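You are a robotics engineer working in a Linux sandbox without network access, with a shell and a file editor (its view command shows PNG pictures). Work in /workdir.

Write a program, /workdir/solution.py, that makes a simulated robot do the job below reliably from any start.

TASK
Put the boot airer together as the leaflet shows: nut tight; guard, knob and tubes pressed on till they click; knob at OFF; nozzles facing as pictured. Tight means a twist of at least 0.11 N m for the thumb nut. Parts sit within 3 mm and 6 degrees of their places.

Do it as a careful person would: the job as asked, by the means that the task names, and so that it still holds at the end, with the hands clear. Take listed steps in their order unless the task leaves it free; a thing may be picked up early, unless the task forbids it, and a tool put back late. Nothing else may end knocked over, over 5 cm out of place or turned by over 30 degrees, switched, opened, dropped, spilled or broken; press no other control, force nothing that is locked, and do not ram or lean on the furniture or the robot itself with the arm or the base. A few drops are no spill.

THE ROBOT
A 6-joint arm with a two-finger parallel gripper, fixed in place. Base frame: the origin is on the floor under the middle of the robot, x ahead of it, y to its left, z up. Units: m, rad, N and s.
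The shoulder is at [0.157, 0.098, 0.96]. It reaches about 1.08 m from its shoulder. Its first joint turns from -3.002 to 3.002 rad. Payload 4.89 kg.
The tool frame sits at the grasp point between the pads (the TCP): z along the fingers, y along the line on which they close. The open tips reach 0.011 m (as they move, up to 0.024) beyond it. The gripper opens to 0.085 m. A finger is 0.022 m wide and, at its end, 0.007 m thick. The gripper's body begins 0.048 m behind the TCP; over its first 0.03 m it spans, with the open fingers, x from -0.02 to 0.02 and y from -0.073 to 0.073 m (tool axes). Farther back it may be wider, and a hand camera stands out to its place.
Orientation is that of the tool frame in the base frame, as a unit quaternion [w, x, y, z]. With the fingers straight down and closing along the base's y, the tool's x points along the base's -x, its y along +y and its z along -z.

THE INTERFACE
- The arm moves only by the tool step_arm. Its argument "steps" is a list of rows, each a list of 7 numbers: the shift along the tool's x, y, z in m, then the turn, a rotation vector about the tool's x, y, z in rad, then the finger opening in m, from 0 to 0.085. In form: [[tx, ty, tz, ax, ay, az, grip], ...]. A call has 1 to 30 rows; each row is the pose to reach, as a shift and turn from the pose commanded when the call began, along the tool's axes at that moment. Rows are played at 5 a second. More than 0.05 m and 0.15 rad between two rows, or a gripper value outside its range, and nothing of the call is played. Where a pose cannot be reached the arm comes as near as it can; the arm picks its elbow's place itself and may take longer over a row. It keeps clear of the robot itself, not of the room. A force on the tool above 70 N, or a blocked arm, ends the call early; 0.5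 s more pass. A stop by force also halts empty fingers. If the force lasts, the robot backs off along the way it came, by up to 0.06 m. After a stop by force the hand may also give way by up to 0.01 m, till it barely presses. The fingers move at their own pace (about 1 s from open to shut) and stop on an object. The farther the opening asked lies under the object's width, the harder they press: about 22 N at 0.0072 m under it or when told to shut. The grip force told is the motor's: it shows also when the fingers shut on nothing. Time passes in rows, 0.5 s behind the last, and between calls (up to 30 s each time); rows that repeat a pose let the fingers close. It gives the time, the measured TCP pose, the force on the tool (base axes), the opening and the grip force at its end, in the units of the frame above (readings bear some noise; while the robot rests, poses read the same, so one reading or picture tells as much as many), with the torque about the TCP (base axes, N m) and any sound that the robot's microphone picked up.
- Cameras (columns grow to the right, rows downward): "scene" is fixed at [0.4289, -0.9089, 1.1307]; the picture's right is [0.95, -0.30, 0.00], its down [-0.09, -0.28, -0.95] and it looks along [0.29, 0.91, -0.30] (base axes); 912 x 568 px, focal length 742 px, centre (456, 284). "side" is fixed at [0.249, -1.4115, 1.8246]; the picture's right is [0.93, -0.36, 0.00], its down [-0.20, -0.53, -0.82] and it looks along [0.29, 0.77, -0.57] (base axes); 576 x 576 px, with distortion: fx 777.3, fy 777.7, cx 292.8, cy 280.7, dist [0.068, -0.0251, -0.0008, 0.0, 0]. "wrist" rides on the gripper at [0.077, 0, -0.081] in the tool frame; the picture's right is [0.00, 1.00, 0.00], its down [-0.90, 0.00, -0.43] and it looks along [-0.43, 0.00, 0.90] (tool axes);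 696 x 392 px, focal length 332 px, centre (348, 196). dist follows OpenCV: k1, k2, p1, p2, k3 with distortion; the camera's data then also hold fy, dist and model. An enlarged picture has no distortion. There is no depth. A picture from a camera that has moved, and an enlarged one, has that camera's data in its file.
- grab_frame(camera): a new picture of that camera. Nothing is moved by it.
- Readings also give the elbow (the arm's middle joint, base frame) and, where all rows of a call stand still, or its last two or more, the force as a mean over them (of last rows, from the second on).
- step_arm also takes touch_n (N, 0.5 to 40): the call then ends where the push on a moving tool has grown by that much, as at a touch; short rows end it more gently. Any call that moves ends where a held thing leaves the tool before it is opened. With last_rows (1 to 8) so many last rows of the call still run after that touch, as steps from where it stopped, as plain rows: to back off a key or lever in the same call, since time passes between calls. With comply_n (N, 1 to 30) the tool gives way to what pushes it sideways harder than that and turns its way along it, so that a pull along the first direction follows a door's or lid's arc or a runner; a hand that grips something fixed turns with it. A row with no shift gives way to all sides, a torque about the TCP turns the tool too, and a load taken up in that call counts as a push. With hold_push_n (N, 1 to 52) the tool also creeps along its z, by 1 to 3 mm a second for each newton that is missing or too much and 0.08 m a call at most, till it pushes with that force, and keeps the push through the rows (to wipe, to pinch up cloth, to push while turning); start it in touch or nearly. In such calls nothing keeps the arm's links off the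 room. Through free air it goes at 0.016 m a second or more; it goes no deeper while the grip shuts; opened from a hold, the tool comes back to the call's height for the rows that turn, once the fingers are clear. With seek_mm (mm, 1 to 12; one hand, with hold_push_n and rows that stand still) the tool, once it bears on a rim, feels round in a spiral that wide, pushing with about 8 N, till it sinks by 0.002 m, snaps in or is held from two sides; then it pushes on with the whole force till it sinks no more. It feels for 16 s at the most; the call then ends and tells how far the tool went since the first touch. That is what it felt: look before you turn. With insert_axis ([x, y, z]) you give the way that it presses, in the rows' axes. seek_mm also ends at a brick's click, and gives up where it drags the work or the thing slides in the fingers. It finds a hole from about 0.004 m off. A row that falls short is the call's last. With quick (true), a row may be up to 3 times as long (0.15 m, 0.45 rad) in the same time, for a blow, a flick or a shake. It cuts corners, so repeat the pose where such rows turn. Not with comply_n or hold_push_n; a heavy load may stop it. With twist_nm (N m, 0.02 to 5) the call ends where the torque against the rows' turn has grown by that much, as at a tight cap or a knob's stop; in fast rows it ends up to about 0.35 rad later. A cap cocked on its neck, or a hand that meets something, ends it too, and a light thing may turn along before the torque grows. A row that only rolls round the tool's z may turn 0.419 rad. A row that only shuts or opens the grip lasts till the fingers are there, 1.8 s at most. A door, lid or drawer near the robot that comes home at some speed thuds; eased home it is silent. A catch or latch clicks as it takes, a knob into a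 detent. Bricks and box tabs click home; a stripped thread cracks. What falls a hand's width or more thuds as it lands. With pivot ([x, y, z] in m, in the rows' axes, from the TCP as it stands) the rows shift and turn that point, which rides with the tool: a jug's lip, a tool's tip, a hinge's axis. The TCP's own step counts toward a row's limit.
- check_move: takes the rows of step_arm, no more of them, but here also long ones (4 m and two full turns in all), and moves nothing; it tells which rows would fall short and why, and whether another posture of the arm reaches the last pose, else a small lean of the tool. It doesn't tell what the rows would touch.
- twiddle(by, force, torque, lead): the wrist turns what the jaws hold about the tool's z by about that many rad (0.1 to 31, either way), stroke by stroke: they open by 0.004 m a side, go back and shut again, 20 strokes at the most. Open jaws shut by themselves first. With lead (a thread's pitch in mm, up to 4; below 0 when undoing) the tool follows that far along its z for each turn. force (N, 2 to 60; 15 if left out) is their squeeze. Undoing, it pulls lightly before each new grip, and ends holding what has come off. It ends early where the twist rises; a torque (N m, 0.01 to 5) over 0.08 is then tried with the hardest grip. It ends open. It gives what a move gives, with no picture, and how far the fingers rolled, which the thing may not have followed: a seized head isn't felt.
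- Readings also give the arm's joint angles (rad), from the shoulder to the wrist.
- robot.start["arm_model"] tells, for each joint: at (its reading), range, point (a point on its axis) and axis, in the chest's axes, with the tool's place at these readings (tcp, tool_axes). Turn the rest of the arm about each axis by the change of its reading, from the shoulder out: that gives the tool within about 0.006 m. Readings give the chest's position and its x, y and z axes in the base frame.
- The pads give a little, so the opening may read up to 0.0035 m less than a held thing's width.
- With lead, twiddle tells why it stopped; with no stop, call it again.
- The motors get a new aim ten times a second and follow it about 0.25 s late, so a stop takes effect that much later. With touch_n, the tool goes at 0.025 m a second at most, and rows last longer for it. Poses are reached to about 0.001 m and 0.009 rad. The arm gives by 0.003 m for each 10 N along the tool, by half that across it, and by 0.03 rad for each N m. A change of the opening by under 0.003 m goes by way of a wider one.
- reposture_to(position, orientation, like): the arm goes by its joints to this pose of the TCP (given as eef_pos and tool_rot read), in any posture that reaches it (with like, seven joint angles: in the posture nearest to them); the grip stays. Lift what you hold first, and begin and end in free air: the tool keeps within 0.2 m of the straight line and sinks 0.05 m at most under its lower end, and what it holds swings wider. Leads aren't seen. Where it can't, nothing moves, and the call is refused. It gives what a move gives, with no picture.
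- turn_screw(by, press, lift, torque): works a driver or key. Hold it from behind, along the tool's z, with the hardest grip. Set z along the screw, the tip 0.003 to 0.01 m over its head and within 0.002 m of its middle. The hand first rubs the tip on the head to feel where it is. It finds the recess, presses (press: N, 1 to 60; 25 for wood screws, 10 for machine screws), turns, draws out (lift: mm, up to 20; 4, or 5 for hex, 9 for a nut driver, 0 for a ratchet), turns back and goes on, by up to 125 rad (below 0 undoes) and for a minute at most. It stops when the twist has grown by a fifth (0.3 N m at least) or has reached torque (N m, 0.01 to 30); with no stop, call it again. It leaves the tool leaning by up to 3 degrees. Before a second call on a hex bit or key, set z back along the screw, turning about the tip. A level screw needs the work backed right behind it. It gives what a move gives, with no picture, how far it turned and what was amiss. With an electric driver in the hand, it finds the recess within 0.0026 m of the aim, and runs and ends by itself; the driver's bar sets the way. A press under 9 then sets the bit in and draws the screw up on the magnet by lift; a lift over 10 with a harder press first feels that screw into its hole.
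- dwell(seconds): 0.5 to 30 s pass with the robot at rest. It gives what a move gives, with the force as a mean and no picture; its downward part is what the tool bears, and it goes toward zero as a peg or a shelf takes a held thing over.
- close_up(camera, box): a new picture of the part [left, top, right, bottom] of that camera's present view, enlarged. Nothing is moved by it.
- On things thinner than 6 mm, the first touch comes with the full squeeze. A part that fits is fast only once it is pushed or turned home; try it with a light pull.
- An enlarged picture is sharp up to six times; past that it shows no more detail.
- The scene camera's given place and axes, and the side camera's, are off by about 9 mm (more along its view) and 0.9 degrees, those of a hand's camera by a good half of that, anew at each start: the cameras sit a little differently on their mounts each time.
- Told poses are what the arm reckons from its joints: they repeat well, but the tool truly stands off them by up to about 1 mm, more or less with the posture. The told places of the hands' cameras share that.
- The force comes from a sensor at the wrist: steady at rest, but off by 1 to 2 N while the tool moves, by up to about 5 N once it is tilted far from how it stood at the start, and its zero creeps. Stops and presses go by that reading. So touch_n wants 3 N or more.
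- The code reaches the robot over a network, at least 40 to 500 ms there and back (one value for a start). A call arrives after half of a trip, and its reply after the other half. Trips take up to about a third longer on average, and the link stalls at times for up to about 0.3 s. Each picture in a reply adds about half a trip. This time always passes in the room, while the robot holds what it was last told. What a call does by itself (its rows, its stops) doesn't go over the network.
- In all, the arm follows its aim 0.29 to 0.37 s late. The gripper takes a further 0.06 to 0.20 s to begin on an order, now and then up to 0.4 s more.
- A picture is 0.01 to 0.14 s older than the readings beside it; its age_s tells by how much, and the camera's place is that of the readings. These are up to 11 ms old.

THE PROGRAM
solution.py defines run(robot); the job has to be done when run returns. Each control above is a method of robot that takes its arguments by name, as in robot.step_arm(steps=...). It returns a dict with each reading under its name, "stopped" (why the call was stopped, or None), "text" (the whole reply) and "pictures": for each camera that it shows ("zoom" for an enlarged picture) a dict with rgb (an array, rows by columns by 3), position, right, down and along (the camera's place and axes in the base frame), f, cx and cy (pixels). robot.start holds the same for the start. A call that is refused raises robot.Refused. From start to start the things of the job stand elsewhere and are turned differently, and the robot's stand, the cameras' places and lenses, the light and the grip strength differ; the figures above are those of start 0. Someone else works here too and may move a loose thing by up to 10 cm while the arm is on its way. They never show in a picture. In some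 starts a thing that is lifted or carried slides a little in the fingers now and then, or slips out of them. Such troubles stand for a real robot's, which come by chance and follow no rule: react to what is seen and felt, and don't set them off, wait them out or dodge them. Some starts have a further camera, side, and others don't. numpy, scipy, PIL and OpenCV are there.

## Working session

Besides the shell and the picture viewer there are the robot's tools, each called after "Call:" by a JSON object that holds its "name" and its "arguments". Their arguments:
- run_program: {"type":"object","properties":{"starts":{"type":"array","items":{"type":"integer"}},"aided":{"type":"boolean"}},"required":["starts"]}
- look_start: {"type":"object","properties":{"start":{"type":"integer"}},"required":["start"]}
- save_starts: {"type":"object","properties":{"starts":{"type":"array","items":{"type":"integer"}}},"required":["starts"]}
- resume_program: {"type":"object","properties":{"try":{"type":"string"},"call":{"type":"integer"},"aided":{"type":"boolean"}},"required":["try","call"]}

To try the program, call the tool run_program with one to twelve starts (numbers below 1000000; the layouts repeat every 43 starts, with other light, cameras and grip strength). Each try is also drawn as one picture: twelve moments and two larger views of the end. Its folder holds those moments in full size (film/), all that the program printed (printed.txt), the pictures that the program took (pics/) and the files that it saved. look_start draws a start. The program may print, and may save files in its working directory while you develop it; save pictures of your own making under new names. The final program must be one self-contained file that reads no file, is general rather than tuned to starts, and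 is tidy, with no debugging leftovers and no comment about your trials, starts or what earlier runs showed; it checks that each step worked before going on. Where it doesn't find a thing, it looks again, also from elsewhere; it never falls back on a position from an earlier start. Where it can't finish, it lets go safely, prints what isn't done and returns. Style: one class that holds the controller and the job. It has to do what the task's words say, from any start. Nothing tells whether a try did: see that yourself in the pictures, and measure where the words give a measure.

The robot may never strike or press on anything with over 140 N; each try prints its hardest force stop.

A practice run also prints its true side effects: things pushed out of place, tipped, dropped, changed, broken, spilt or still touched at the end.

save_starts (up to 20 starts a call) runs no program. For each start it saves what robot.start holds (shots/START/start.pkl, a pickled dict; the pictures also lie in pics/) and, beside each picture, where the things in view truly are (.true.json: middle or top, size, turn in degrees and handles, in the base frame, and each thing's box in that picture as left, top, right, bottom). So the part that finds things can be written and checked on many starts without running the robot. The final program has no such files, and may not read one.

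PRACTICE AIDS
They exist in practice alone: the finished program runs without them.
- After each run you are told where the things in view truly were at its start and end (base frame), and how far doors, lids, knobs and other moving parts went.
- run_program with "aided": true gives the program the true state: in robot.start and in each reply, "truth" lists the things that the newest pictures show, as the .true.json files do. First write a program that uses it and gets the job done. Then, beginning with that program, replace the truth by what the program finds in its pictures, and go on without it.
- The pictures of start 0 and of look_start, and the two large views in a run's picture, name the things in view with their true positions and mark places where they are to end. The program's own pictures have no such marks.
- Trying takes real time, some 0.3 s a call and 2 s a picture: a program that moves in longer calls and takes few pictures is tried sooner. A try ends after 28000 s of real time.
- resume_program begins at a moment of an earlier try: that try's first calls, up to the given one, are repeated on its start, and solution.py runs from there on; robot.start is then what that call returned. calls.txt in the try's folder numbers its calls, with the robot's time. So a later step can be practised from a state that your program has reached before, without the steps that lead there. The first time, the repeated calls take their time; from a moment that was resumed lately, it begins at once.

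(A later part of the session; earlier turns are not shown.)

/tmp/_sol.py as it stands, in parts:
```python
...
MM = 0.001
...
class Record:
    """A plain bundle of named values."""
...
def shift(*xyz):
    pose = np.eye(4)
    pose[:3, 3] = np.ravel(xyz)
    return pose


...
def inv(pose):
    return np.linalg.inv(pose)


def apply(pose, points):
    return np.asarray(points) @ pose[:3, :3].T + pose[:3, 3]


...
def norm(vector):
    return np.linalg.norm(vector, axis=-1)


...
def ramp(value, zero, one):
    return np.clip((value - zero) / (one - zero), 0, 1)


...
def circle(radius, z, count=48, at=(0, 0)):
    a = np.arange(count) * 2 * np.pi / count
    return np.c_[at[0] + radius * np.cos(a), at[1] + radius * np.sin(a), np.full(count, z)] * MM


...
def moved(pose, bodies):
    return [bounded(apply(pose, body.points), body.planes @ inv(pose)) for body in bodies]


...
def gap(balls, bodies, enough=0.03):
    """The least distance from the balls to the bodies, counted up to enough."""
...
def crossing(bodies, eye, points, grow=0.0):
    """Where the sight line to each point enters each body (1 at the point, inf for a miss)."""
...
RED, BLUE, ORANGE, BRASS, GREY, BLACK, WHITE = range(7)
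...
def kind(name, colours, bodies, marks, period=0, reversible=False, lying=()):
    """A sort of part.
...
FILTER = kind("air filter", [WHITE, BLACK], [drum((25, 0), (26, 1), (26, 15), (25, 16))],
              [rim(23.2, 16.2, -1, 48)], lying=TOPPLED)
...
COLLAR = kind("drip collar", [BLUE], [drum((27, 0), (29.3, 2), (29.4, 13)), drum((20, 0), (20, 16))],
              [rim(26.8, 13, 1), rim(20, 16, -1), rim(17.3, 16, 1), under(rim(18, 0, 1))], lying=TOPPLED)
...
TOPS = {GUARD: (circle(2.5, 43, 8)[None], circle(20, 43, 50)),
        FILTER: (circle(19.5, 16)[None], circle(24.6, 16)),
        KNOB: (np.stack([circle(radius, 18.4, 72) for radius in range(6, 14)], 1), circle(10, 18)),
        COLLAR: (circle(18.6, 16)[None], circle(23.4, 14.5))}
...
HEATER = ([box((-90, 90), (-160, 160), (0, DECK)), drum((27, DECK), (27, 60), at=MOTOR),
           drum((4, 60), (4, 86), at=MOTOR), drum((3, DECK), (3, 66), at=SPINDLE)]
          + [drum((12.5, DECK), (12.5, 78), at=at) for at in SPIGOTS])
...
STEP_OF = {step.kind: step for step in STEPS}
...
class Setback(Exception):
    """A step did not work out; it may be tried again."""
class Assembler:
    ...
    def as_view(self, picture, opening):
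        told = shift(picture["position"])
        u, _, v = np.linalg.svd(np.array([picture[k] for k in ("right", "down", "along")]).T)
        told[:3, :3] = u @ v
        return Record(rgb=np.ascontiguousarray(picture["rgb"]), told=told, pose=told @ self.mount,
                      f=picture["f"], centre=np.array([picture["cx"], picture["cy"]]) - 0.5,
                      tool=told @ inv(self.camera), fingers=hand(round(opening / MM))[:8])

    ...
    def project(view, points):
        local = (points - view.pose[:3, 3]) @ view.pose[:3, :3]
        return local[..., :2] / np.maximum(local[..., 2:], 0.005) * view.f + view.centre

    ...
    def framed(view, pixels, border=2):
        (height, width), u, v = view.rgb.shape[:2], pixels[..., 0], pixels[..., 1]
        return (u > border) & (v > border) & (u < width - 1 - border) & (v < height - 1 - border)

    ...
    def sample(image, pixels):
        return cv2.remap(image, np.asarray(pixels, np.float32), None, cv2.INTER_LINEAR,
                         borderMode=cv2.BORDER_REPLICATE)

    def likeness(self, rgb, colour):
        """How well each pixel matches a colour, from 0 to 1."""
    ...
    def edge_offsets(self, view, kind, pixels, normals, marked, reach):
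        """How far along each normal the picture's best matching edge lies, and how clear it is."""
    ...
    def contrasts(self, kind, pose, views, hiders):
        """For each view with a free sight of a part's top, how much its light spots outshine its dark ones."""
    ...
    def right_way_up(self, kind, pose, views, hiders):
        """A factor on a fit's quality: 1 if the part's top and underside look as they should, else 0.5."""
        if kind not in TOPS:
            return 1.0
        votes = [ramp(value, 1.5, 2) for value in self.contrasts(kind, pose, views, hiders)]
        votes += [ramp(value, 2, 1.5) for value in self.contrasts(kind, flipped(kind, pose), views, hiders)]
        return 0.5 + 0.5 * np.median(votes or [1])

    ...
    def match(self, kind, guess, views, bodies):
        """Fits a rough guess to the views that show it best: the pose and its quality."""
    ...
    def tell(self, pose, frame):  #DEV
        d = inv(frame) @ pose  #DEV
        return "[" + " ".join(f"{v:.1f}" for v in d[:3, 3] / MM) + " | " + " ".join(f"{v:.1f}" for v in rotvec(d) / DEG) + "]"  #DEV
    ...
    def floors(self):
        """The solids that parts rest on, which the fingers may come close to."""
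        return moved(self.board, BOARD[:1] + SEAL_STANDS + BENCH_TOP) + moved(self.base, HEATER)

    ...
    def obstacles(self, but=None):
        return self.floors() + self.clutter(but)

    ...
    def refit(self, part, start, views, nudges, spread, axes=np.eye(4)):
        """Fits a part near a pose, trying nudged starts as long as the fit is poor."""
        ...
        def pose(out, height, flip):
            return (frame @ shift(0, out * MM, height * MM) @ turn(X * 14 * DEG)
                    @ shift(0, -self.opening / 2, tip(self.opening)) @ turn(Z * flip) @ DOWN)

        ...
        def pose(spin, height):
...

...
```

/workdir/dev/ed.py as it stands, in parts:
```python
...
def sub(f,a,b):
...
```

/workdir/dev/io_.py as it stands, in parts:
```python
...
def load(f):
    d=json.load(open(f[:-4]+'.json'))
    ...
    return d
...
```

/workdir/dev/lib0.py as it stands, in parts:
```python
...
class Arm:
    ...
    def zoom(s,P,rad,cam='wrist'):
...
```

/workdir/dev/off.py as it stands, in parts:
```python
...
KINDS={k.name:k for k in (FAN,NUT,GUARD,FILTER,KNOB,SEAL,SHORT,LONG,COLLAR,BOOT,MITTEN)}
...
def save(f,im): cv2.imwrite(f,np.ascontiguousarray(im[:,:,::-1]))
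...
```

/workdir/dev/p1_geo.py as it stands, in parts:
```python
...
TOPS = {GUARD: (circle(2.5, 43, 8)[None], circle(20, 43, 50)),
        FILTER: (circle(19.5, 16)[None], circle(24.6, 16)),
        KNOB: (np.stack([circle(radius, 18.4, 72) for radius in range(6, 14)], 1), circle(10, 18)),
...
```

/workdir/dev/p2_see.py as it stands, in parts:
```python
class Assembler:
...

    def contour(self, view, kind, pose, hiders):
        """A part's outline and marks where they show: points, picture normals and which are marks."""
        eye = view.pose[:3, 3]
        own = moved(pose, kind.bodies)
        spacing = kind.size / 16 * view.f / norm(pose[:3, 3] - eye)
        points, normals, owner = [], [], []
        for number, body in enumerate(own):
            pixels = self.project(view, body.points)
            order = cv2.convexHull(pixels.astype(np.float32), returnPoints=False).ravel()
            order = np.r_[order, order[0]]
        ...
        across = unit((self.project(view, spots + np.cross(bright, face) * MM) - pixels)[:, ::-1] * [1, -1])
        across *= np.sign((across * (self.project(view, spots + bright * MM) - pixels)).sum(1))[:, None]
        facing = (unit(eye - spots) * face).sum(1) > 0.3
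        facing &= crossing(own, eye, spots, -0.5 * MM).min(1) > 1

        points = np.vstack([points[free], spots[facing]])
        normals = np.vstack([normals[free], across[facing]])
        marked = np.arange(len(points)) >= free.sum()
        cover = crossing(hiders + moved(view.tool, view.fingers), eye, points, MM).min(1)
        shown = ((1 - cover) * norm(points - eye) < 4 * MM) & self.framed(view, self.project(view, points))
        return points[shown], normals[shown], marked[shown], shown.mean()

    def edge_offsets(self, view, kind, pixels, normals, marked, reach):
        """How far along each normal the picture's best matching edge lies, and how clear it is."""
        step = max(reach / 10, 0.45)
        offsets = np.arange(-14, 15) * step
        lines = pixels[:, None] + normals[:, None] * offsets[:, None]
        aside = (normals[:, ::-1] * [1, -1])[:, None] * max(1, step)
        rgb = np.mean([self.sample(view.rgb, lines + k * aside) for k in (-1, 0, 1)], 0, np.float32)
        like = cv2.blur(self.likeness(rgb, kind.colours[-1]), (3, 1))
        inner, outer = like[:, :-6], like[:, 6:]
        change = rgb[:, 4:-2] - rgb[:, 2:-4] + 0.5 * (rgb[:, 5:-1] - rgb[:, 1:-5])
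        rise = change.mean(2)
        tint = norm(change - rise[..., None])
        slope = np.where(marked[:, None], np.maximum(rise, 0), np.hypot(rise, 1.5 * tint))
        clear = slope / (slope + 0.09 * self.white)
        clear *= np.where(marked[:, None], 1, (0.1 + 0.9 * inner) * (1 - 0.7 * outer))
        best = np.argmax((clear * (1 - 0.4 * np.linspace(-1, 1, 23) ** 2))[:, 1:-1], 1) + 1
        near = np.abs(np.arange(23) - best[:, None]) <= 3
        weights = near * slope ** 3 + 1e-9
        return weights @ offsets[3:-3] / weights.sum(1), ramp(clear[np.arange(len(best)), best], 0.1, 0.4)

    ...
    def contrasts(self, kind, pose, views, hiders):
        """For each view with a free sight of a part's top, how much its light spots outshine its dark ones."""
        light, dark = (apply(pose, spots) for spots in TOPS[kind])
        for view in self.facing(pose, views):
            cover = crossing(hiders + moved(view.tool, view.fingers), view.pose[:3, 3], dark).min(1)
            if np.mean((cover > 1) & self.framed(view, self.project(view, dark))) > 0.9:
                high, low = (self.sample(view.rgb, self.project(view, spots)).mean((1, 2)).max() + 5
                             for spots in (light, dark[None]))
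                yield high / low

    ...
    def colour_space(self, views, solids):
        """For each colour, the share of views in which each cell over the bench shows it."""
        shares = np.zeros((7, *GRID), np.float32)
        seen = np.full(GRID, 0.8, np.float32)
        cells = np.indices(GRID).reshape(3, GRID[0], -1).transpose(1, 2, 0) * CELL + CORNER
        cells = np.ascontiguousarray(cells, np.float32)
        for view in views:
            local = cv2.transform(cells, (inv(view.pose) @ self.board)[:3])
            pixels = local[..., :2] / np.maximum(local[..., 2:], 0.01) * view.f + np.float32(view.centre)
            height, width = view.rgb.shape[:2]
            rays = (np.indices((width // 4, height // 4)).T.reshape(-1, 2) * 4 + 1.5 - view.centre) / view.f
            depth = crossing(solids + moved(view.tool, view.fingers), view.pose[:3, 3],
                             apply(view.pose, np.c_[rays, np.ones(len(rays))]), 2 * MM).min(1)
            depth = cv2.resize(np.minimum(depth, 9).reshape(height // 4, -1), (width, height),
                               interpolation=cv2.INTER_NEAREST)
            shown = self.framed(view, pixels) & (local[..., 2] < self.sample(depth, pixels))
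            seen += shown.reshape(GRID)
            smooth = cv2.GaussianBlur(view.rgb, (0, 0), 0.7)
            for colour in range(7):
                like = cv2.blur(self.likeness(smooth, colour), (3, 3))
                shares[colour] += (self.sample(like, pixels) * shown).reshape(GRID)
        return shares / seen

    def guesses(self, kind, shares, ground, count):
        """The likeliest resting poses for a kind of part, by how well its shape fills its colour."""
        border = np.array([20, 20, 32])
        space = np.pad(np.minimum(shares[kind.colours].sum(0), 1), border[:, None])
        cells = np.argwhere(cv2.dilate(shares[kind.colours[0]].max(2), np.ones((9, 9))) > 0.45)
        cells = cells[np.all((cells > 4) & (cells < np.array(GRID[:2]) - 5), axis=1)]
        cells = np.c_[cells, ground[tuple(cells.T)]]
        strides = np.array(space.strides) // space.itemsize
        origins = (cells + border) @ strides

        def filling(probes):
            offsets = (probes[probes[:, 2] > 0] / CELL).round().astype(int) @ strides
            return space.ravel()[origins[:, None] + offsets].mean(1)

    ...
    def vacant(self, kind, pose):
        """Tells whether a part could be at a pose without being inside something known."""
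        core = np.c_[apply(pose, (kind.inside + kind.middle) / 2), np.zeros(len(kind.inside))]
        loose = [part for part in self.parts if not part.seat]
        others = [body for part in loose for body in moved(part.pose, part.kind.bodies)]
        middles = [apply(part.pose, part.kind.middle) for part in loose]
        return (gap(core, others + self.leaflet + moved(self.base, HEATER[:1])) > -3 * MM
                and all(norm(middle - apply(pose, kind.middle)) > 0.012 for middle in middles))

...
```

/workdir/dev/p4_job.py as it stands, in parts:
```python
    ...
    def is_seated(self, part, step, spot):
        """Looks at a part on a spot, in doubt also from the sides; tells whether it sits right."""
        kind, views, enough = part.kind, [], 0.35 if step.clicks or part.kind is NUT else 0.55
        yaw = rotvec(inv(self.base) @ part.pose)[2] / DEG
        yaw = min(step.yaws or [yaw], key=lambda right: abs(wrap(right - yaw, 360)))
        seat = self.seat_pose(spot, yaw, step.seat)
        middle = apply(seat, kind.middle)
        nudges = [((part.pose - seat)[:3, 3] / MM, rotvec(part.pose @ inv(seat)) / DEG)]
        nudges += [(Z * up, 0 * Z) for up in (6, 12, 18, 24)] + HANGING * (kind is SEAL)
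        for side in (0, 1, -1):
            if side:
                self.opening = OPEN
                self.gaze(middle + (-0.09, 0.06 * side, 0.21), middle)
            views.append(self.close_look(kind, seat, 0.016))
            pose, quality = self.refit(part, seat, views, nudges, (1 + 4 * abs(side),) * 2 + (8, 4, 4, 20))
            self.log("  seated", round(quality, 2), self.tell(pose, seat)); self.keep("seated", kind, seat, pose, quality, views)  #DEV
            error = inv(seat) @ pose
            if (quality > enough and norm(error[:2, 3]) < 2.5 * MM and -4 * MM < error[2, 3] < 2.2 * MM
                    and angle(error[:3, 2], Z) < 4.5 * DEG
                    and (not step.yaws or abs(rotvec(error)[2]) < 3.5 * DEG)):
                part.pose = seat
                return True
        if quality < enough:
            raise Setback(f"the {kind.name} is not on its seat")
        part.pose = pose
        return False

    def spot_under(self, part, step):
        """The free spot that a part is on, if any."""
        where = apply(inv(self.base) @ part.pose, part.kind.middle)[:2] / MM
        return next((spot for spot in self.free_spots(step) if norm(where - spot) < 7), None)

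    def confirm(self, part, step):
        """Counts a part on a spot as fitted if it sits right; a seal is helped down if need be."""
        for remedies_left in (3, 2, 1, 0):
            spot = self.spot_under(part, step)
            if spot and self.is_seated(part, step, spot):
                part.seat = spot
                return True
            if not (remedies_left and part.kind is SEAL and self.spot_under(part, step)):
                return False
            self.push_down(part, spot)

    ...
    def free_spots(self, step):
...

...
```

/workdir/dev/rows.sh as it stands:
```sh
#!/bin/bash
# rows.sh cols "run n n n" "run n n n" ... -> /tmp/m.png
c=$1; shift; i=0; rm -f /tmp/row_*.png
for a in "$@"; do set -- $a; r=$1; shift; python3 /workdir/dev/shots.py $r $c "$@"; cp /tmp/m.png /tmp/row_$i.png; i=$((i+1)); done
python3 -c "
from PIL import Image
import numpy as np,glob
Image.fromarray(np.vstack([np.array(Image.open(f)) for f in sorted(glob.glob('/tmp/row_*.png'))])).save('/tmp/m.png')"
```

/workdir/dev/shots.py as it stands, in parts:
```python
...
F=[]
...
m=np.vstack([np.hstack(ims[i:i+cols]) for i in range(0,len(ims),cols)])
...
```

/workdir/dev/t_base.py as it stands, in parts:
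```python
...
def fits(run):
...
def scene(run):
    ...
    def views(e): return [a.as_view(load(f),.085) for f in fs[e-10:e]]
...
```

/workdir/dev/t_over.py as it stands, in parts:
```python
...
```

```bash
cd /workdir && export OMP_NUM_THREADS=1 && cat > dev/crop.py <<'E'
"""crop.py 'run end x y z' ... : crops of survey views around a world point"""
__name__='x'
exec(open('/workdir/dev/t_base.py').read())
rows=[]
for arg in sys.argv[1:]:
    r,e,*p=arg.split(); p=np.array(p,float); a,ends,views,parts=scene(r); V=views(int(e))
    if abs(p).max()>5: p=apply(a.base,p*MM)
    V=[v for v in V if a.framed(v,a.project(v,p),5)][:6]; row=[]
    for v in V:
        c=a.project(v,p); s=.06*v.f/norm(p-v.pose[:3,3])
        g=np.stack(np.meshgrid(np.linspace(-s,s,200),np.linspace(-s,s,200)),-1)+c
        row.append(a.sample(v.rgb,g))
    print(arg,'white',a.white,[tuple(a.sample(v.rgb,a.project(v,p)[None,None])[0,0].tolist()) for v in V])
    rows.append(np.hstack(row+[np.zeros((200,200,3),np.uint8)]*(6-len(row))))
save('/tmp/m.png',np.vstack(rows))
E
python3 dev/crop.py "029_start70 56 .413 -.05 .776" "029_start70 90 .404 -.049 .764" "029_start72 51 .611 -.132 .764" "029_start72 74 .591 -.147 .764" "028_start72 44 -72 4 80" "029_start72 74 .615 .431 .767"
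```

```text
029_start70 56 .413 -.05 .776 white 209.0 [(21, 22, 24), (36, 35, 38), (102, 94, 80), (92, 85, 71)]
029_start70 90 .404 -.049 .764 white 209.0 [(46, 44, 47), (57, 54, 59), (51, 50, 55), (42, 42, 45)]
029_start72 51 .611 -.132 .764 white 214.0 [(218, 196, 168), (211, 190, 162), (216, 194, 169), (198, 177, 152)]
029_start72 74 .591 -.147 .764 white 214.0 [(59, 52, 48), (63, 55, 50), (70, 65, 60), (59, 55, 50)]
028_start72 44 -72 4 80 white 214.0 [(20, 19, 15), (77, 71, 65), (45, 39, 33), (47, 43, 39), (28, 24, 20), (15, 13, 10)]
029_start72 74 .615 .431 .767 white 214.0 [(48, 43, 39), (35, 32, 29), (16, 14, 13)]
```

View /tmp/m.png

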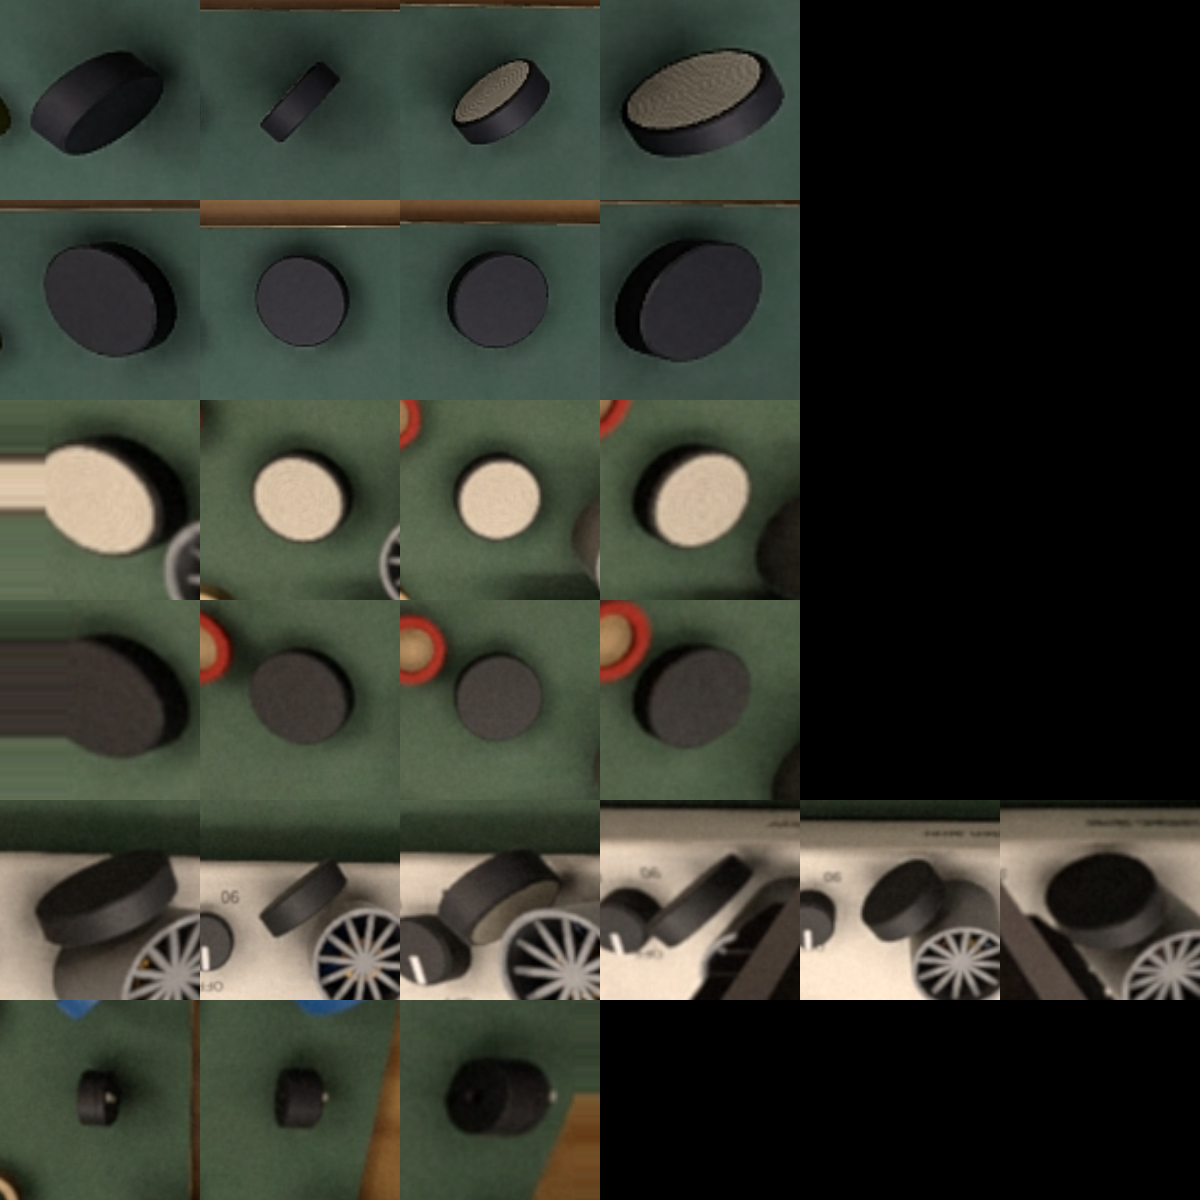

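```bash
cd /workdir && export OMP_NUM_THREADS=1 && cat dev/ed.py && python3 - <<'E'
exec(open('/workdir/dev/ed.py').read())
sub('v','''        space = np.pad(np.minimum(shares[kind.colours].sum(0), 1), border[:, None])
        cells = np.argwhere(cv2.dilate(shares[kind.colours[0]].max(2), np.ones((9, 9))) > 0.45)
''','''        share = np.minimum(shares[kind.colours].sum(0), 1)
        space = np.pad(share, border[:, None])
        cells = np.argwhere(cv2.dilate(share.max(2), np.ones((9, 9))) > 0.45)
''')
E
V=1 timeout 550 python3 dev/t_over.py "029_start70 56" "029_start70 90" "029_start72 51" "029_start72 74" "028_start72 44" "029_start72 16" 2>&1 | grep -E 'start|filter|Error' | cut -c1-520
```

```text
F={'g':'p1_geo','v':'p2_see','m':'p3_move','j':'p4_job'}
def sub(f,a,b):
    f=f'/workdir/dev/{F[f]}.py'; s=open(f).read(); assert s.count(a)==1,(f,s.count(a),a); open(f,'w').write(s.replace(a,b))
029_start70 56 25s
   air filter (-173,129,16) t92 q0.38 T[] U[]|(-212,-85,26) t91 q0.93 T[3.1 4.8] U[] => [91]
029_start70 90 37s
   air filter (-221,-83,8) t1 q0.37 T[1.  1.1 1.1 1. ] U[]|(-221,-83,8) t179 q0.89 T[] U[1.  1.1 1.1 1. ] => [179]
029_start72 51 44s
   air filter (-164,-167,8) t2 q0.46 T[2.5 2.5 2.4] U[] => [0]
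029_start72 74 42s
   air filter (-184,-182,8) t177 q0.63 T[] U[1.  1.1 1. ] => [177]
028_start72 44 20s
   air filter (-40,41,97) t4 q0.60 T[] U[] => [4]
029_start72 16 29s
   air filter (-164,-167,8) t2 q0.47 T[2.4 2.5 2.4 2.3] U[] => [0]
```

```bash
cd /workdir && export OMP_NUM_THREADS=1 && python3 - <<'E'
exec(open('/workdir/dev/ed.py').read())
sub('v','''        cells = np.argwhere(cv2.dilate(share.max(2), np.ones((9, 9))) > 0.45)
''','''        cells = np.argwhere(cv2.dilate(share.max(2), np.ones((9, 9)), iterations=len(kind.colours)) > 0.45)
''')
sub('v','''                like = cv2.blur(self.likeness(smooth, colour), (3, 3))
''','''                like = cv2.blur(self.likeness(smooth, colour), (3, 3)) * ((depth == 9) | (colour != WHITE))
''')
sub('v','''        cover = crossing(hiders + moved(view.tool, view.fingers), eye, points, MM).min(1)
        shown = ((1 - cover) * norm(points - eye) < 4 * MM) & self.framed(view, self.project(view, points))
        return''','''        shown = self.in_sight(view, points, hiders)
        return''')
sub('v','''    def contour(self, view, kind, pose, hiders):
''','''    def in_sight(self, view, points, hiders):
        eye = view.pose[:3, 3]
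        cover = crossing(hiders + moved(view.tool, view.fingers), eye, points, MM).min(1)
        return ((1 - cover) * norm(points - eye) < 4 * MM) & self.framed(view, self.project(view, points))

    def contour(self, view, kind, pose, hiders):
''')
sub('v','''        """For each view with a free sight of a part's top, how much its light spots outshine its dark ones."""
''','''        """For each clear view of a part's top, how much its light spots outshine its dark ones."""
''')
sub('v','''            cover = crossing(hiders + moved(view.tool, view.fingers), view.pose[:3, 3], dark).min(1)
            if np.mean((cover > 1) & self.framed(view, self.project(view, dark))) > 0.9:
''','''            if self.in_sight(view, dark, hiders).mean() > 0.9:
''')
sub('v','''        loose = [part for part in self.parts if not part.seat]
        others = [body for part in loose for body in moved(part.pose, part.kind.bodies)]
        middles = [apply(part.pose, part.kind.middle) for part in loose]
        return (gap(core, others + self.leaflet + moved(self.base, HEATER[:1])) > -3 * MM
''','''        perched = self.spot_under(Record(kind=kind, pose=pose))
        if perched and apply(inv(self.base) @ pose, kind.points)[:, 2].min() < STEP_OF[kind].seat - 7 * MM:
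            return False
        others = [part for part in self.parts if not (part.seat and (perched or kind is COLLAR))]
        bodies = [body for part in others for body in moved(part.pose, part.kind.bodies)]
        middles = [apply(part.pose, part.kind.middle) for part in others if not part.seat]
        return (gap(core, bodies + self.leaflet + moved(self.base, HEATER[:1])) > -3 * MM
''')
sub('j','''    def spot_under(self, part, step):
        """The free spot that a part is on, if any."""
        where = apply(inv(self.base) @ part.pose, part.kind.middle)[:2] / MM
        return next((spot for spot in self.free_spots(step) if norm(where - spot) < 7), None)
''','''    def spot_under(self, part):
        """The free spot that a part is on, if any."""
        where = apply(inv(self.base) @ part.pose, part.kind.middle)[:2] / MM
        return next((spot for spot in self.free_spots(STEP_OF[part.kind]) if norm(where - spot) < 7), None)
''')
s=open('dev/p4_job.py').read().replace('self.spot_under(part, step)','self.spot_under(part)'); open('dev/p4_job.py','w').write(s)
sub('j','''        if quality < enough:
            raise Setback(f"the {kind.name} is not on its seat")''','''        if quality < enough or error[2, 3] < -7 * MM:
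            raise Setback(f"the {kind.name} is not on its seat")''')
E
V=1 timeout 550 python3 dev/t_over.py "029_start70 56"  "029_start72 74" "028_start72 44" "029_start72 16" 2>&1 | grep -E 'start|filter|Error|line' | cut -c1-520; grep -c . runs/028_start72/log.txt;  grep -oE '#[0-9]+ base' runs/028_start72/log.txt | tr '\n' ' '
```

```text
029_start70 56 24s
   air filter (-173,129,16) t92 q0.38 T[] U[]|(-212,-85,26) t91 q0.93 T[3.1 4.8] U[] => [91]
029_start72 74 35s
   air filter (-184,-182,8) t177 q0.63 T[] U[1.  1.1 1. ] => [177]
028_start72 44 18s
   air filter (-72,5,80) t89 q0.73 T[] U[0.6 0.4 0.4] => [89]
029_start72 16 29s
   air filter (-164,-167,8) t2 q0.47 T[2.4 2.5 2.4 2.3] U[] => [0]
315
#16 base #44 base #59 base #75 base #88 base #104 base #120 base #137 base #153 base #170 base #183 base 
```

```bash
cd /workdir && export OMP_NUM_THREADS=1 && cat > /tmp/t.py <<'E'
__name__='x'
exec(open('/workdir/dev/t_base.py').read())
a,ends,views,parts=scene('029_start72'); V=views(16)
g=a.base@shift(-.164,-.167,0)
p,q=a.match(FILTER,g,V,a.floors()); print(q,a.tell(p,a.base))
for v in V:
    P,N,M,s=a.contour(v,FILTER,p,[])
    if len(P)>8:
        sc=v.f/norm(p[:3,3]-v.pose[:3,3])
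        miss,cl=a.edge_offsets(v,FILTER,a.project(v,P),N,M,1.2*MM*sc)
        print(v.rgb.shape,round(sc*MM,2),'outline',(~M).sum(),cl[~M].mean().round(2),np.median(miss[~M]).round(2),np.abs(miss[~M]).mean().round(2),'marks',M.sum(),cl[M].mean().round(2),np.median(miss[M]).round(2))
E
python3 /tmp/t.py; grep -h "found air filter" runs/02[78]_*/log.txt | awk '$2=="#16"{print $6}' | tr '\n' ' '; cat dev/qual.py | head -20
```

```text
0.46503757035462623 [-163.4 -167.0 -0.4 | -0.2 -2.0 -0.0]
(392, 696, 3) 0.65 outline 27 0.77 -1.01 1.77 marks 0 nan nan
(392, 696, 3) 0.57 outline 154 0.49 -1.09 1.29 marks 48 1.0 -0.12
(392, 696, 3) 0.74 outline 114 0.58 -0.8 1.78 marks 48 1.0 -0.34
(392, 696, 3) 0.78 outline 104 0.49 -0.91 1.38 marks 48 1.0 -0.28
(392, 696, 3) 0.64 outline 130 0.43 -0.81 1.36 marks 48 1.0 -0.22
0.71 0.71 0.69 0.45 0.83 0.85 0.63 0.8 0.6 0.64 0.57 0.67 0.79 0.7 0.51 0.79 0.87 0.49 0.5 0.63 0.71 0.7 0.68 0.91 import pickle,glob,sys,collections,numpy as np
D=collections.defaultdict(list)
for pat in sys.argv[1:]:
  for f in sorted(glob.glob(f'/workdir/runs/{pat}*/fits.pkl')):
    with open(f,'rb') as h:
        while True:
            try: r=pickle.load(h)
            except EOFError: break
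            D[r['tag'],r['kind']].append((r['quality'],f.split('/')[3].replace('_start',':'),r['views'][-1]))
for k in sorted(D):
    v=sorted(D[k]); q=np.array([x[0] for x in v])
    print(f"{k[0]:8}{k[1]:14} n={len(q):3} p10={np.percentile(q,10):.2f} med={np.median(q):.2f} low:",' '.join(f"{a:.2f}@{b}#{c}" for a,b,c in v[:4]))/tmp/t.py:11: RuntimeWarning: Mean of empty slice.
  print(v.rgb.shape,round(sc*MM,2),'outline',(~M).sum(),cl[~M].mean().round(2),np.median(miss[~M]).round(2),np.abs(miss[~M]).mean().round(2),'marks',M.sum(),cl[M].mean().round(2),np.median(miss[M]).round(2))
numpy/_core/_methods.py:144: RuntimeWarning: invalid value encountered in divide
  ret = ret.dtype.type(ret / rcount)
numpy/_core/fromnumeric.py:3860: RuntimeWarning: Mean of empty slice.
  return _methods._mean(a, axis=axis, dtype=dtype,
numpy/_core/_methods.py:144: RuntimeWarning: invalid value encountered in scalar divide
  ret = ret.dtype.type(ret / rcount)
```

```bash
cd /workdir && export OMP_NUM_THREADS=1 && cat > dev/t_refit.py <<'E'
"""t_refit.py kind pattern : re-runs stored fits of a kind; and survey match"""
__name__='x'
exec(open('/workdir/dev/t_base.py').read())
K=KINDS[sys.argv[1]]; out={}
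for run in sorted(glob.glob(f'/workdir/runs/{sys.argv[2]}')):
    r=os.path.basename(run); a,ends,views,parts=scene(r); a.doubt=0
    fs=sorted(glob.glob(f'{run}/pics/*zoom.png'),key=lambda f:int(f.split('/')[-1].split('_')[0])); done=set()
    for x in fits(r):
        if x['kind']!=K.name or x['tag'] in done: continue
        done.add(x['tag'])
        a.parts=[Record(kind=KINDS[n],pose=p,seat=s) for n,p,s in x['parts']]; a.base=x['base']
        part=min((p for p in a.parts if p.kind is K and not p.seat),key=lambda p:norm(p.pose[:3,3]-x['before'][:3,3]))
        V=[a.as_view(load(fs[n-1]),x['width']) for n in x['views']]
        a.load=part if x['tag']=='hold' else None
        if x['tag']=='inspect':
            out.setdefault('survey',[]).append(f"{a.match(K,x['before'],views(16),a.obstacles(part))[1]:.2f}")
        p,q=a.refit(part,x['pose'],V,[],{'inspect':(8,8,3,10,10,20),'hold':(2,2,2,2,2,5),'seated':(1,1,8,4,4,20)}[x['tag']])
        out.setdefault(x['tag'],[]).append(f"{x['quality']:.2f}>{q:.2f}/{norm(p[:3,3]-x['pose'][:3,3])/MM:.1f}"); a.load=None
for k,v in out.items(): print(k,' '.join(v))
E
python3 dev/t_refit.py 'air filter' '028_*'
python3 - <<'E'
exec(open('/workdir/dev/ed.py').read())
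sub('v','''        clear = slope / (slope''','''        if kind is FILTER:
            slope *= ramp(rise / self.white, -0.1, -0.03)
        clear = slope / (slope''')
E
python3 dev/t_refit.py 'air filter' '028_*'
```

```text
survey 0.81 0.72 0.51 0.73 0.85 0.44 0.45 0.60 0.70 0.65 0.66 0.90
inspect 0.87>0.87/0.0 0.81>0.81/0.0 0.75>0.75/0.0 0.78>0.78/0.0 0.87>0.87/0.0 0.74>0.75/0.0 0.78>0.55/1.1 0.74>0.74/0.0 0.82>0.82/0.0 0.80>0.80/0.0 0.79>0.79/0.0 0.92>0.92/0.0
hold 0.76>0.76/0.0 0.77>0.77/0.0 0.76>0.76/0.0 0.75>0.75/0.0 0.76>0.76/0.0 0.73>0.73/0.0 0.75>0.75/0.0 0.74>0.74/0.0 0.78>0.78/0.0 0.73>0.73/0.0 0.76>0.76/0.0
seated 0.91>0.91/0.0 0.92>0.92/0.0 0.91>0.91/0.0 0.93>0.93/0.0 0.93>0.83/0.1 0.00>0.00/0.0 0.81>0.81/0.0 0.92>0.92/0.0 0.92>0.92/0.0 0.91>0.91/0.0 0.92>0.92/0.0 0.92>0.88/0.0
survey 0.85 0.80 0.59 0.76 0.92 0.53 0.57 0.68 0.77 0.71 0.76 0.94
inspect 0.87>0.87/0.0 0.81>0.81/0.0 0.75>0.75/0.0 0.78>0.73/0.2 0.87>0.87/0.0 0.74>0.75/0.0 0.78>0.45/4.1 0.74>0.74/0.1 0.82>0.82/0.1 0.80>0.80/0.0 0.79>0.78/0.0 0.92>0.92/0.0
hold 0.76>0.70/0.3 0.77>0.71/0.4 0.76>0.69/0.2 0.75>0.71/0.1 0.76>0.71/0.2 0.73>0.69/0.2 0.75>0.69/0.3 0.74>0.70/0.2 0.78>0.73/0.2 0.73>0.68/0.4 0.76>0.68/0.3
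seated 0.91>0.90/0.0 0.92>0.91/0.1 0.91>0.90/0.1 0.93>0.92/0.1 0.93>0.80/0.2 0.00>0.00/0.0 0.81>0.80/0.0 0.92>0.91/0.1 0.92>0.92/0.1 0.91>0.90/0.0 0.92>0.90/0.2 0.92>0.86/0.1
```

```bash
cd /workdir && export OMP_NUM_THREADS=1 && python3 - <<'E'
exec(open('/workdir/dev/ed.py').read())
sub('v','''        if kind is FILTER:
            slope *= ramp(rise / self.white, -0.1, -0.03)
''','')
E
cat > dev/t_contrast.py <<'E'
__name__='x'
exec(open('/workdir/dev/t_base.py').read())
out={}
for run in sorted(glob.glob(f'/workdir/runs/{sys.argv[1]}')):
    r=os.path.basename(run); a,ends,views,parts=scene(r); a.doubt=0
    fs=sorted(glob.glob(f'{run}/pics/*zoom.png'),key=lambda f:int(f.split('/')[-1].split('_')[0]))
    for x in fits(r):
        K=KINDS[x['kind']]
        if K not in TOPS or x['tag']=='hold' or x['quality']<.45: continue
        a.parts=[Record(kind=KINDS[n],pose=p,seat=s) for n,p,s in x['parts']]; a.base=x['base']
        part=min((p for p in a.parts if p.kind is K and not p.seat),key=lambda p:norm(p.pose[:3,3]-x['before'][:3,3]))
        V=[a.as_view(load(fs[n-1]),x['width']) for n in x['views']]; H=a.obstacles(part)
        f=a.right_way_up(K,x['pose'],V,H); c=list(a.contrasts(K,x['pose'],V,H))
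        out.setdefault((K.name,x['tag']),[]).append((f,np.median(c or [9]),r[4:],x['views'][-1],x['quality']))
for k,v in sorted(out.items()): print(k,len(v),' '.join(f"{f:.2f}/c{c:.1f}/q{q:.2f}@{r}#{n}" for f,c,r,n,q in sorted(v)[:4]))
E
python3 dev/t_contrast.py '02[78]_*'
```

```text
('air filter', 'inspect') 70 0.50/c1.1/q0.53@start72#64 0.50/c1.1/q0.52@start72#65 0.50/c1.1/q0.52@start72#142 0.50/c1.1/q0.68@start72#124
('air filter', 'seated') 43 0.50/c1.2/q0.61@start72#155 0.50/c1.2/q0.59@start72#77 0.50/c1.2/q0.53@start72#173 0.50/c1.3/q0.61@start72#61
('drip collar', 'inspect') 96 0.75/c2.4/q0.54@start64#83 1.00/c2.9/q0.86@start63#79 1.00/c2.9/q0.97@start98#79 1.00/c3.0/q0.97@start64#101
('drip collar', 'seated') 58 1.00/c9.0/q0.86@start104#83 1.00/c9.0/q0.79@start104#87 1.00/c9.0/q0.85@start22#76 1.00/c9.0/q0.80@start22#80
('fan guard', 'inspect') 51 1.00/c2.9/q0.88@start87#25 1.00/c2.9/q0.99@start68#25 1.00/c3.0/q0.91@start64#25 1.00/c3.0/q0.86@start86#26
('fan guard', 'seated') 24 1.00/c3.1/q0.64@start92#28 1.00/c3.2/q0.52@start87#28 1.00/c3.2/q0.71@start68#28 1.00/c3.2/q0.69@start86#41
('timer knob', 'inspect') 50 1.00/c2.7/q0.75@start24#26 1.00/c2.8/q0.83@start69#30 1.00/c2.8/q0.93@start98#30 1.00/c2.8/q0.80@start89#41
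('timer knob', 'seated') 24 1.00/c2.7/q0.97@start72#32 1.00/c2.8/q0.98@start89#44 1.00/c2.8/q0.97@start69#32 1.00/c2.8/q0.97@start98#32
```

```bash
cd /workdir && export OMP_NUM_THREADS=1 && sed -i "s/^    r=os.path.basename(run); a,ends/    if run.endswith('028_start72'): continue\n&/" dev/t_contrast.py && sed -i 's/\[:4\]/[:7]/' dev/t_contrast.py && python3 dev/t_contrast.py '02[78]_*' | grep filter
```

```text
('air filter', 'inspect') 48 0.68/c1.7/q0.80@start24#52 0.71/c1.7/q0.78@start87#33 0.94/c2.0/q0.88@start70#34 0.97/c2.1/q0.94@start98#34 1.00/c2.1/q0.76@start89#46 1.00/c2.0/q0.87@start70#33 1.00/c2.1/q0.78@start67#36
('air filter', 'seated') 23 0.90/c1.9/q0.93@start70#36 0.95/c2.0/q0.92@start98#36 1.00/c2.1/q0.92@start22#42 1.00/c2.1/q0.92@start89#48 1.00/c2.1/q0.92@start93#50 1.00/c2.1/q0.94@start64#39 1.00/c2.2/q0.92@start68#39
```

```bash
cd /workdir && export OMP_NUM_THREADS=1 && bash dev/rows.sh 3 "028_start87 -33 -34 -36" "028_start70 -33 -34 -36" "028_start72 -61 -64 -65" >/dev/null 2>&1; python3 -c "
from PIL import Image
im=Image.open('/tmp/m.png'); print(im.size); im.thumbnail((1000,1000)); im.save('/tmp/m.png')"
```

```text
(1500, 846)
```

View /tmp/m.png

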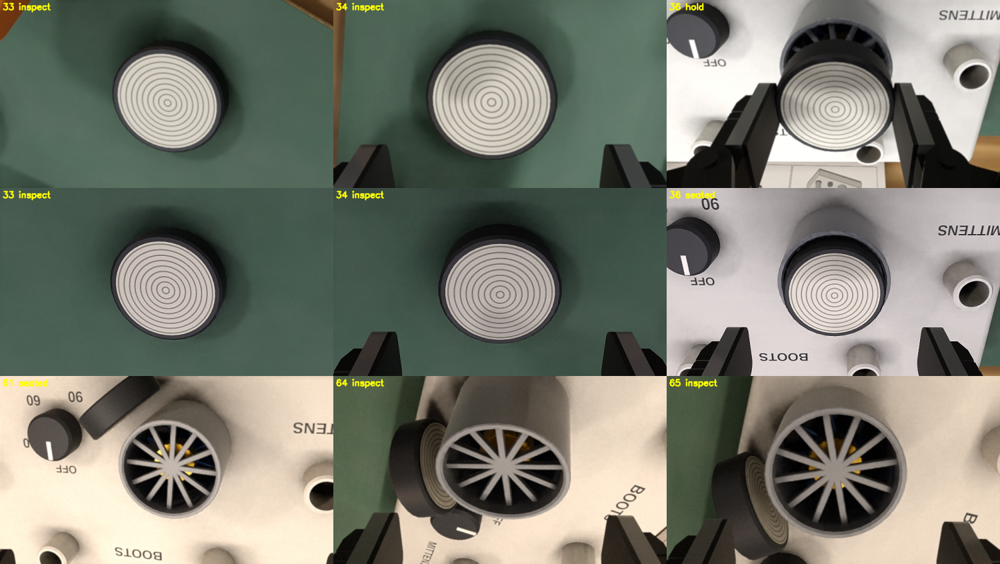

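```bash
cd /workdir && export OMP_NUM_THREADS=1 && python3 - <<'E'
exec(open('/workdir/dev/ed.py').read())
sub('g','FILTER: (circle(19.5, 16)[None], circle(24.6, 16)),','FILTER: (np.stack([circle(radius, 16) for radius in range(18, 22)]), circle(24.6, 16)),')
E
python3 dev/t_contrast.py '02[78]_*' | grep filter; sed -i "/028_start72/d" dev/t_contrast.py; sed 's/sorted(v)\[:7\]/sorted(v)[-7:]/' dev/t_contrast.py > /tmp/t.py; python3 /tmp/t.py '028_start72' | grep filter; cat dev/lg.sh; bash dev/lg.sh runs/028_start91 seal | cut -c1-170 | grep -n -E -B7 -A3 'SETBACK' | head -120
```

```text
('air filter', 'inspect') 48 0.71/c1.7/q0.80@start24#52 0.72/c1.7/q0.78@start87#33 1.00/c2.6/q0.75@start69#33 1.00/c2.8/q0.77@start87#35 1.00/c2.9/q0.86@start88#34 1.00/c2.9/q0.78@start67#36 1.00/c2.9/q0.76@start89#46
('air filter', 'seated') 23 1.00/c2.7/q0.81@start87#37 1.00/c2.9/q0.92@start68#39 1.00/c2.9/q0.91@start69#39 1.00/c2.9/q0.92@start89#48 1.00/c3.0/q0.92@start98#36 1.00/c3.0/q0.93@start70#36 1.00/c3.0/q0.94@start64#39
('air filter', 'inspect') 22 1.00/c9.0/q0.68@start72#63 1.00/c9.0/q0.69@start72#92 1.00/c9.0/q0.53@start72#93 1.00/c9.0/q0.57@start72#109 1.00/c9.0/q0.52@start72#126 1.00/c9.0/q0.51@start72#127 1.00/c9.0/q0.64@start72#158
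('air filter', 'seated') 20 0.50/c1.5/q0.61@start72#155 0.50/c1.5/q0.58@start72#172 0.50/c1.5/q0.60@start72#185 0.50/c1.5/q0.61@start72#106 0.50/c1.5/q0.61@start72#61 0.50/c1.5/q0.62@start72#46 0.50/c1.5/q0.52@start72#186
#!/bin/bash
# lg.sh run_dir [kinds regex of found lines to keep]
grep -v -E " twiddled? " $1/log.txt | awk -v k="${2:-NONE}" '!/ found / || $0 ~ k' | sed 's/the force on the tool changed by as much as was asked; the commanded pose now lies on the row.s line, as far along as the tool got/touch/; s/; the commanded pose is now the measured one//' | awk '{k=$0; sub(/^[0-9]+ #[0-9]+ /,"",k); if (k ~ /^plan/) {if (k==p) next; p=k} print}' | cut -c1-170
77-523 #52   inspect 0.93 [-0.1 0.2 -0.4 | 0.0 0.0 -0.0] [-212.2 -310.4 7.6 | 0.0 0.0 -0.0]
78-526 #53   inspect 0.93 [-0.1 -0.1 -0.2 | -0.4 -0.3 -0.0] [-212.2 -310.6 7.8 | -0.4 -0.3 -0.0]
79-533 #53   grip [0.3 0.1 -0.9 | 0.2 0.1 0.4] 0.0293 10.6 [-0.6, -0.6, 2.7]
80-535 #53     stopped in row 7: the held thing left the tool None [0.5, -0.9, 0.2]
81-544 #53     stopped in row 12: touch None [0.4, -1.1, 0.6]
82-548 #53 plan seal ring 0.0 (0, 0.0, 0, 20) ((50, 62), 0)
83-553 #54   inspect 0.05 [0.7 -0.7 -0.6 | 3.1 -0.3 -0.0] [-169.9 -1.3 3.0 | 3.2 -0.3 -0.0]
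84:553 #54 SETBACK the seal ring is not where it was
85-590 #64 base 0.63 [-0.1 0.2 0.0 | 0.0 0.0 -0.1]
86-590 #64 found seal ring 0.9 [-212.7 -308.1 7.5 | 0.1 1.0 -0.0]
87-590 #64 plan seal ring 1.8 (1, 105.0, 10, 53) aside
88-620 #65   inspect 0.93 [-0.4 -0.2 -0.4 | 0.1 -0.0 -0.0] [-213.0 -308.2 7.6 | 0.1 -0.0 -0.0]
89-622 #66   inspect 0.92 [-0.1 0.1 0.1 | 0.8 0.6 0.0] [-213.1 -308.2 8.1 | 0.8 0.6 0.0]
90-630 #66   grip [0.2 -0.2 -1.5 | -0.0 0.2 0.0] 0.0267 3.6 [0.4, -0.3, 5.0]
91-632 #66     stopped in row 7: the held thing left the tool None [0.3, -0.6, 0.2]
92-641 #66     stopped in row 12: touch None [-0.1, -0.8, 1.4]
93-644 #66 plan seal ring 0.3 (0, 0.0, 0, 20) ((50, 62), 0)
94-650 #67   inspect 0.06 [0.3 -1.0 -0.2 | -3.7 -0.9 -0.2] [-169.2 -1.5 3.6 | -3.7 -0.9 -0.2]
95:650 #67 SETBACK the seal ring is not where it was
96-686 #77 base 0.6 [0.0 0.4 0.0 | 0.0 0.0 -0.1]
97-686 #77 found seal ring 0.87 [-213.2 -304.9 7.1 | -22.7 -3.2 0.3]
98-686 #77 plan seal ring 1.4 (1, 180.0, 0, 53) aside
99-707 #78   inspect 0.84 [-0.1 -0.2 0.4 | 1.7 -2.0 -0.1] [-213.5 -304.7 7.5 | -16.4 -21.7 -80.0]
100-710 #79   inspect 0.84 [0.1 -0.1 0.5 | 0.0 -0.4 -0.0] [-213.6 -304.7 7.9 | -16.7 -22.1 -79.9]
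101-716 #79   grip [-0.0 -0.3 -0.5 | 0.0 0.5 0.1] 0.0375 22.9 [0.2, -0.7, 0.2]
102-718 #79     stopped in row 5: the held thing left the tool None [0.7, -2.0, -0.3]
103-727 #79     stopped in row 12: touch None [-0.2, -0.4, 1.0]
104-731 #79 plan seal ring 0.4 (0, 30.0, 0, 20) ((50, 62), 330)
105-735 #80   inspect 0.05 [1.4 0.1 -0.6 | 0.6 1.4 0.2] [-168.3 0.2 1.1 | 0.6 1.6 0.2]
106:735 #80 SETBACK the seal ring is not where it was
107-771 #90 base 0.63 [-0.2 0.2 0.0 | 0.0 0.0 -0.1]
108-771 #90 found seal ring 0.84 [-210.9 -304.6 7.0 | -17.4 4.7 0.0]
109-771 #90 plan seal ring 3.4 (1, 180.0, 10, 53) aside
110-791 #91   inspect 0.86 [-0.1 -0.3 0.1 | 1.2 -1.1 -0.0] [-211.2 -304.4 7.1 | -16.6 -14.4 -103.6]
111-793 #92   inspect 0.85 [-0.0 0.0 0.0 | 0.2 -0.4 -0.0] [-211.1 -304.4 7.1 | -16.9 -14.8 -103.5]
112-800 #92   grip [0.3 -0.1 -0.6 | -0.2 -0.5 -0.1] 0.0387 22.8 [1.4, -1.7, 0.5]
113-802 #92     stopped in row 5: the held thing left the tool None [0.5, -1.5, 1.1]
114-803 #92     stopped in row 2: the held thing left the tool None [1.0, -2.0, -0.2]
115:803 #92 SETBACK the seal ring is stuck
116-811 #92     stopped in row 10: touch None [1.0, -1.0, 1.0]
117-850 #102 base 0.62 [-0.1 0.2 0.0 | 0.0 0.0 -0.1]
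118-850 #102 found seal ring 0.87 [-210.8 -305.8 7.7 | -25.2 5.8 0.3]
--
133-928 #108   clings 0.13 [-0.8 -1.5 -1.6 | -1.9 -15.2 -0.2]
134-928 #109   seated 0.89 [0.6 0.4 -0.4 | 0.0 0.0 -0.0]
135-928 #109 plan short tube 0.0 (0, 0.0, 0, 46) ((-20, -128), 0)
136-933 #110   inspect 0.85 [-0.9 0.8 1.0 | -0.1 -0.2 -0.0] [-6.6 -403.7 1.0 | -0.1 -0.2 -0.0]
137-936 #111   inspect 0.87 [0.6 -0.7 -1.8 | 0.1 0.1 -0.0] [-6.2 -404.3 -1.8 | 0.1 0.1 -0.0]
138-943 #111   grip [-0.6 0.3 -0.4 | -0.2 -0.3 0.0] 0.032 22.2 [0.1, -0.9, 0.2]
139-949 #111     stopped in row 13: the held thing left the tool thud [0.2, -1.3, -0.7]
140:949 #111 SETBACK a move ended early (stopped in row 13: the held thing left the tool)
141-984 #121 base 0.6 [-0.2 0.2 0.0 | 0.0 0.0 -0.2]
142-984 #121 plan short tube 0.3 (0, 300.0, 0, 46) ((-20, -128), 60)
143-1000 #122   inspect 0.72 [0.1 -1.0 -3.2 | 0.2 -0.3 0.0] [2.5 -219.0 -3.2 | 0.2 -0.3 0.0]
```

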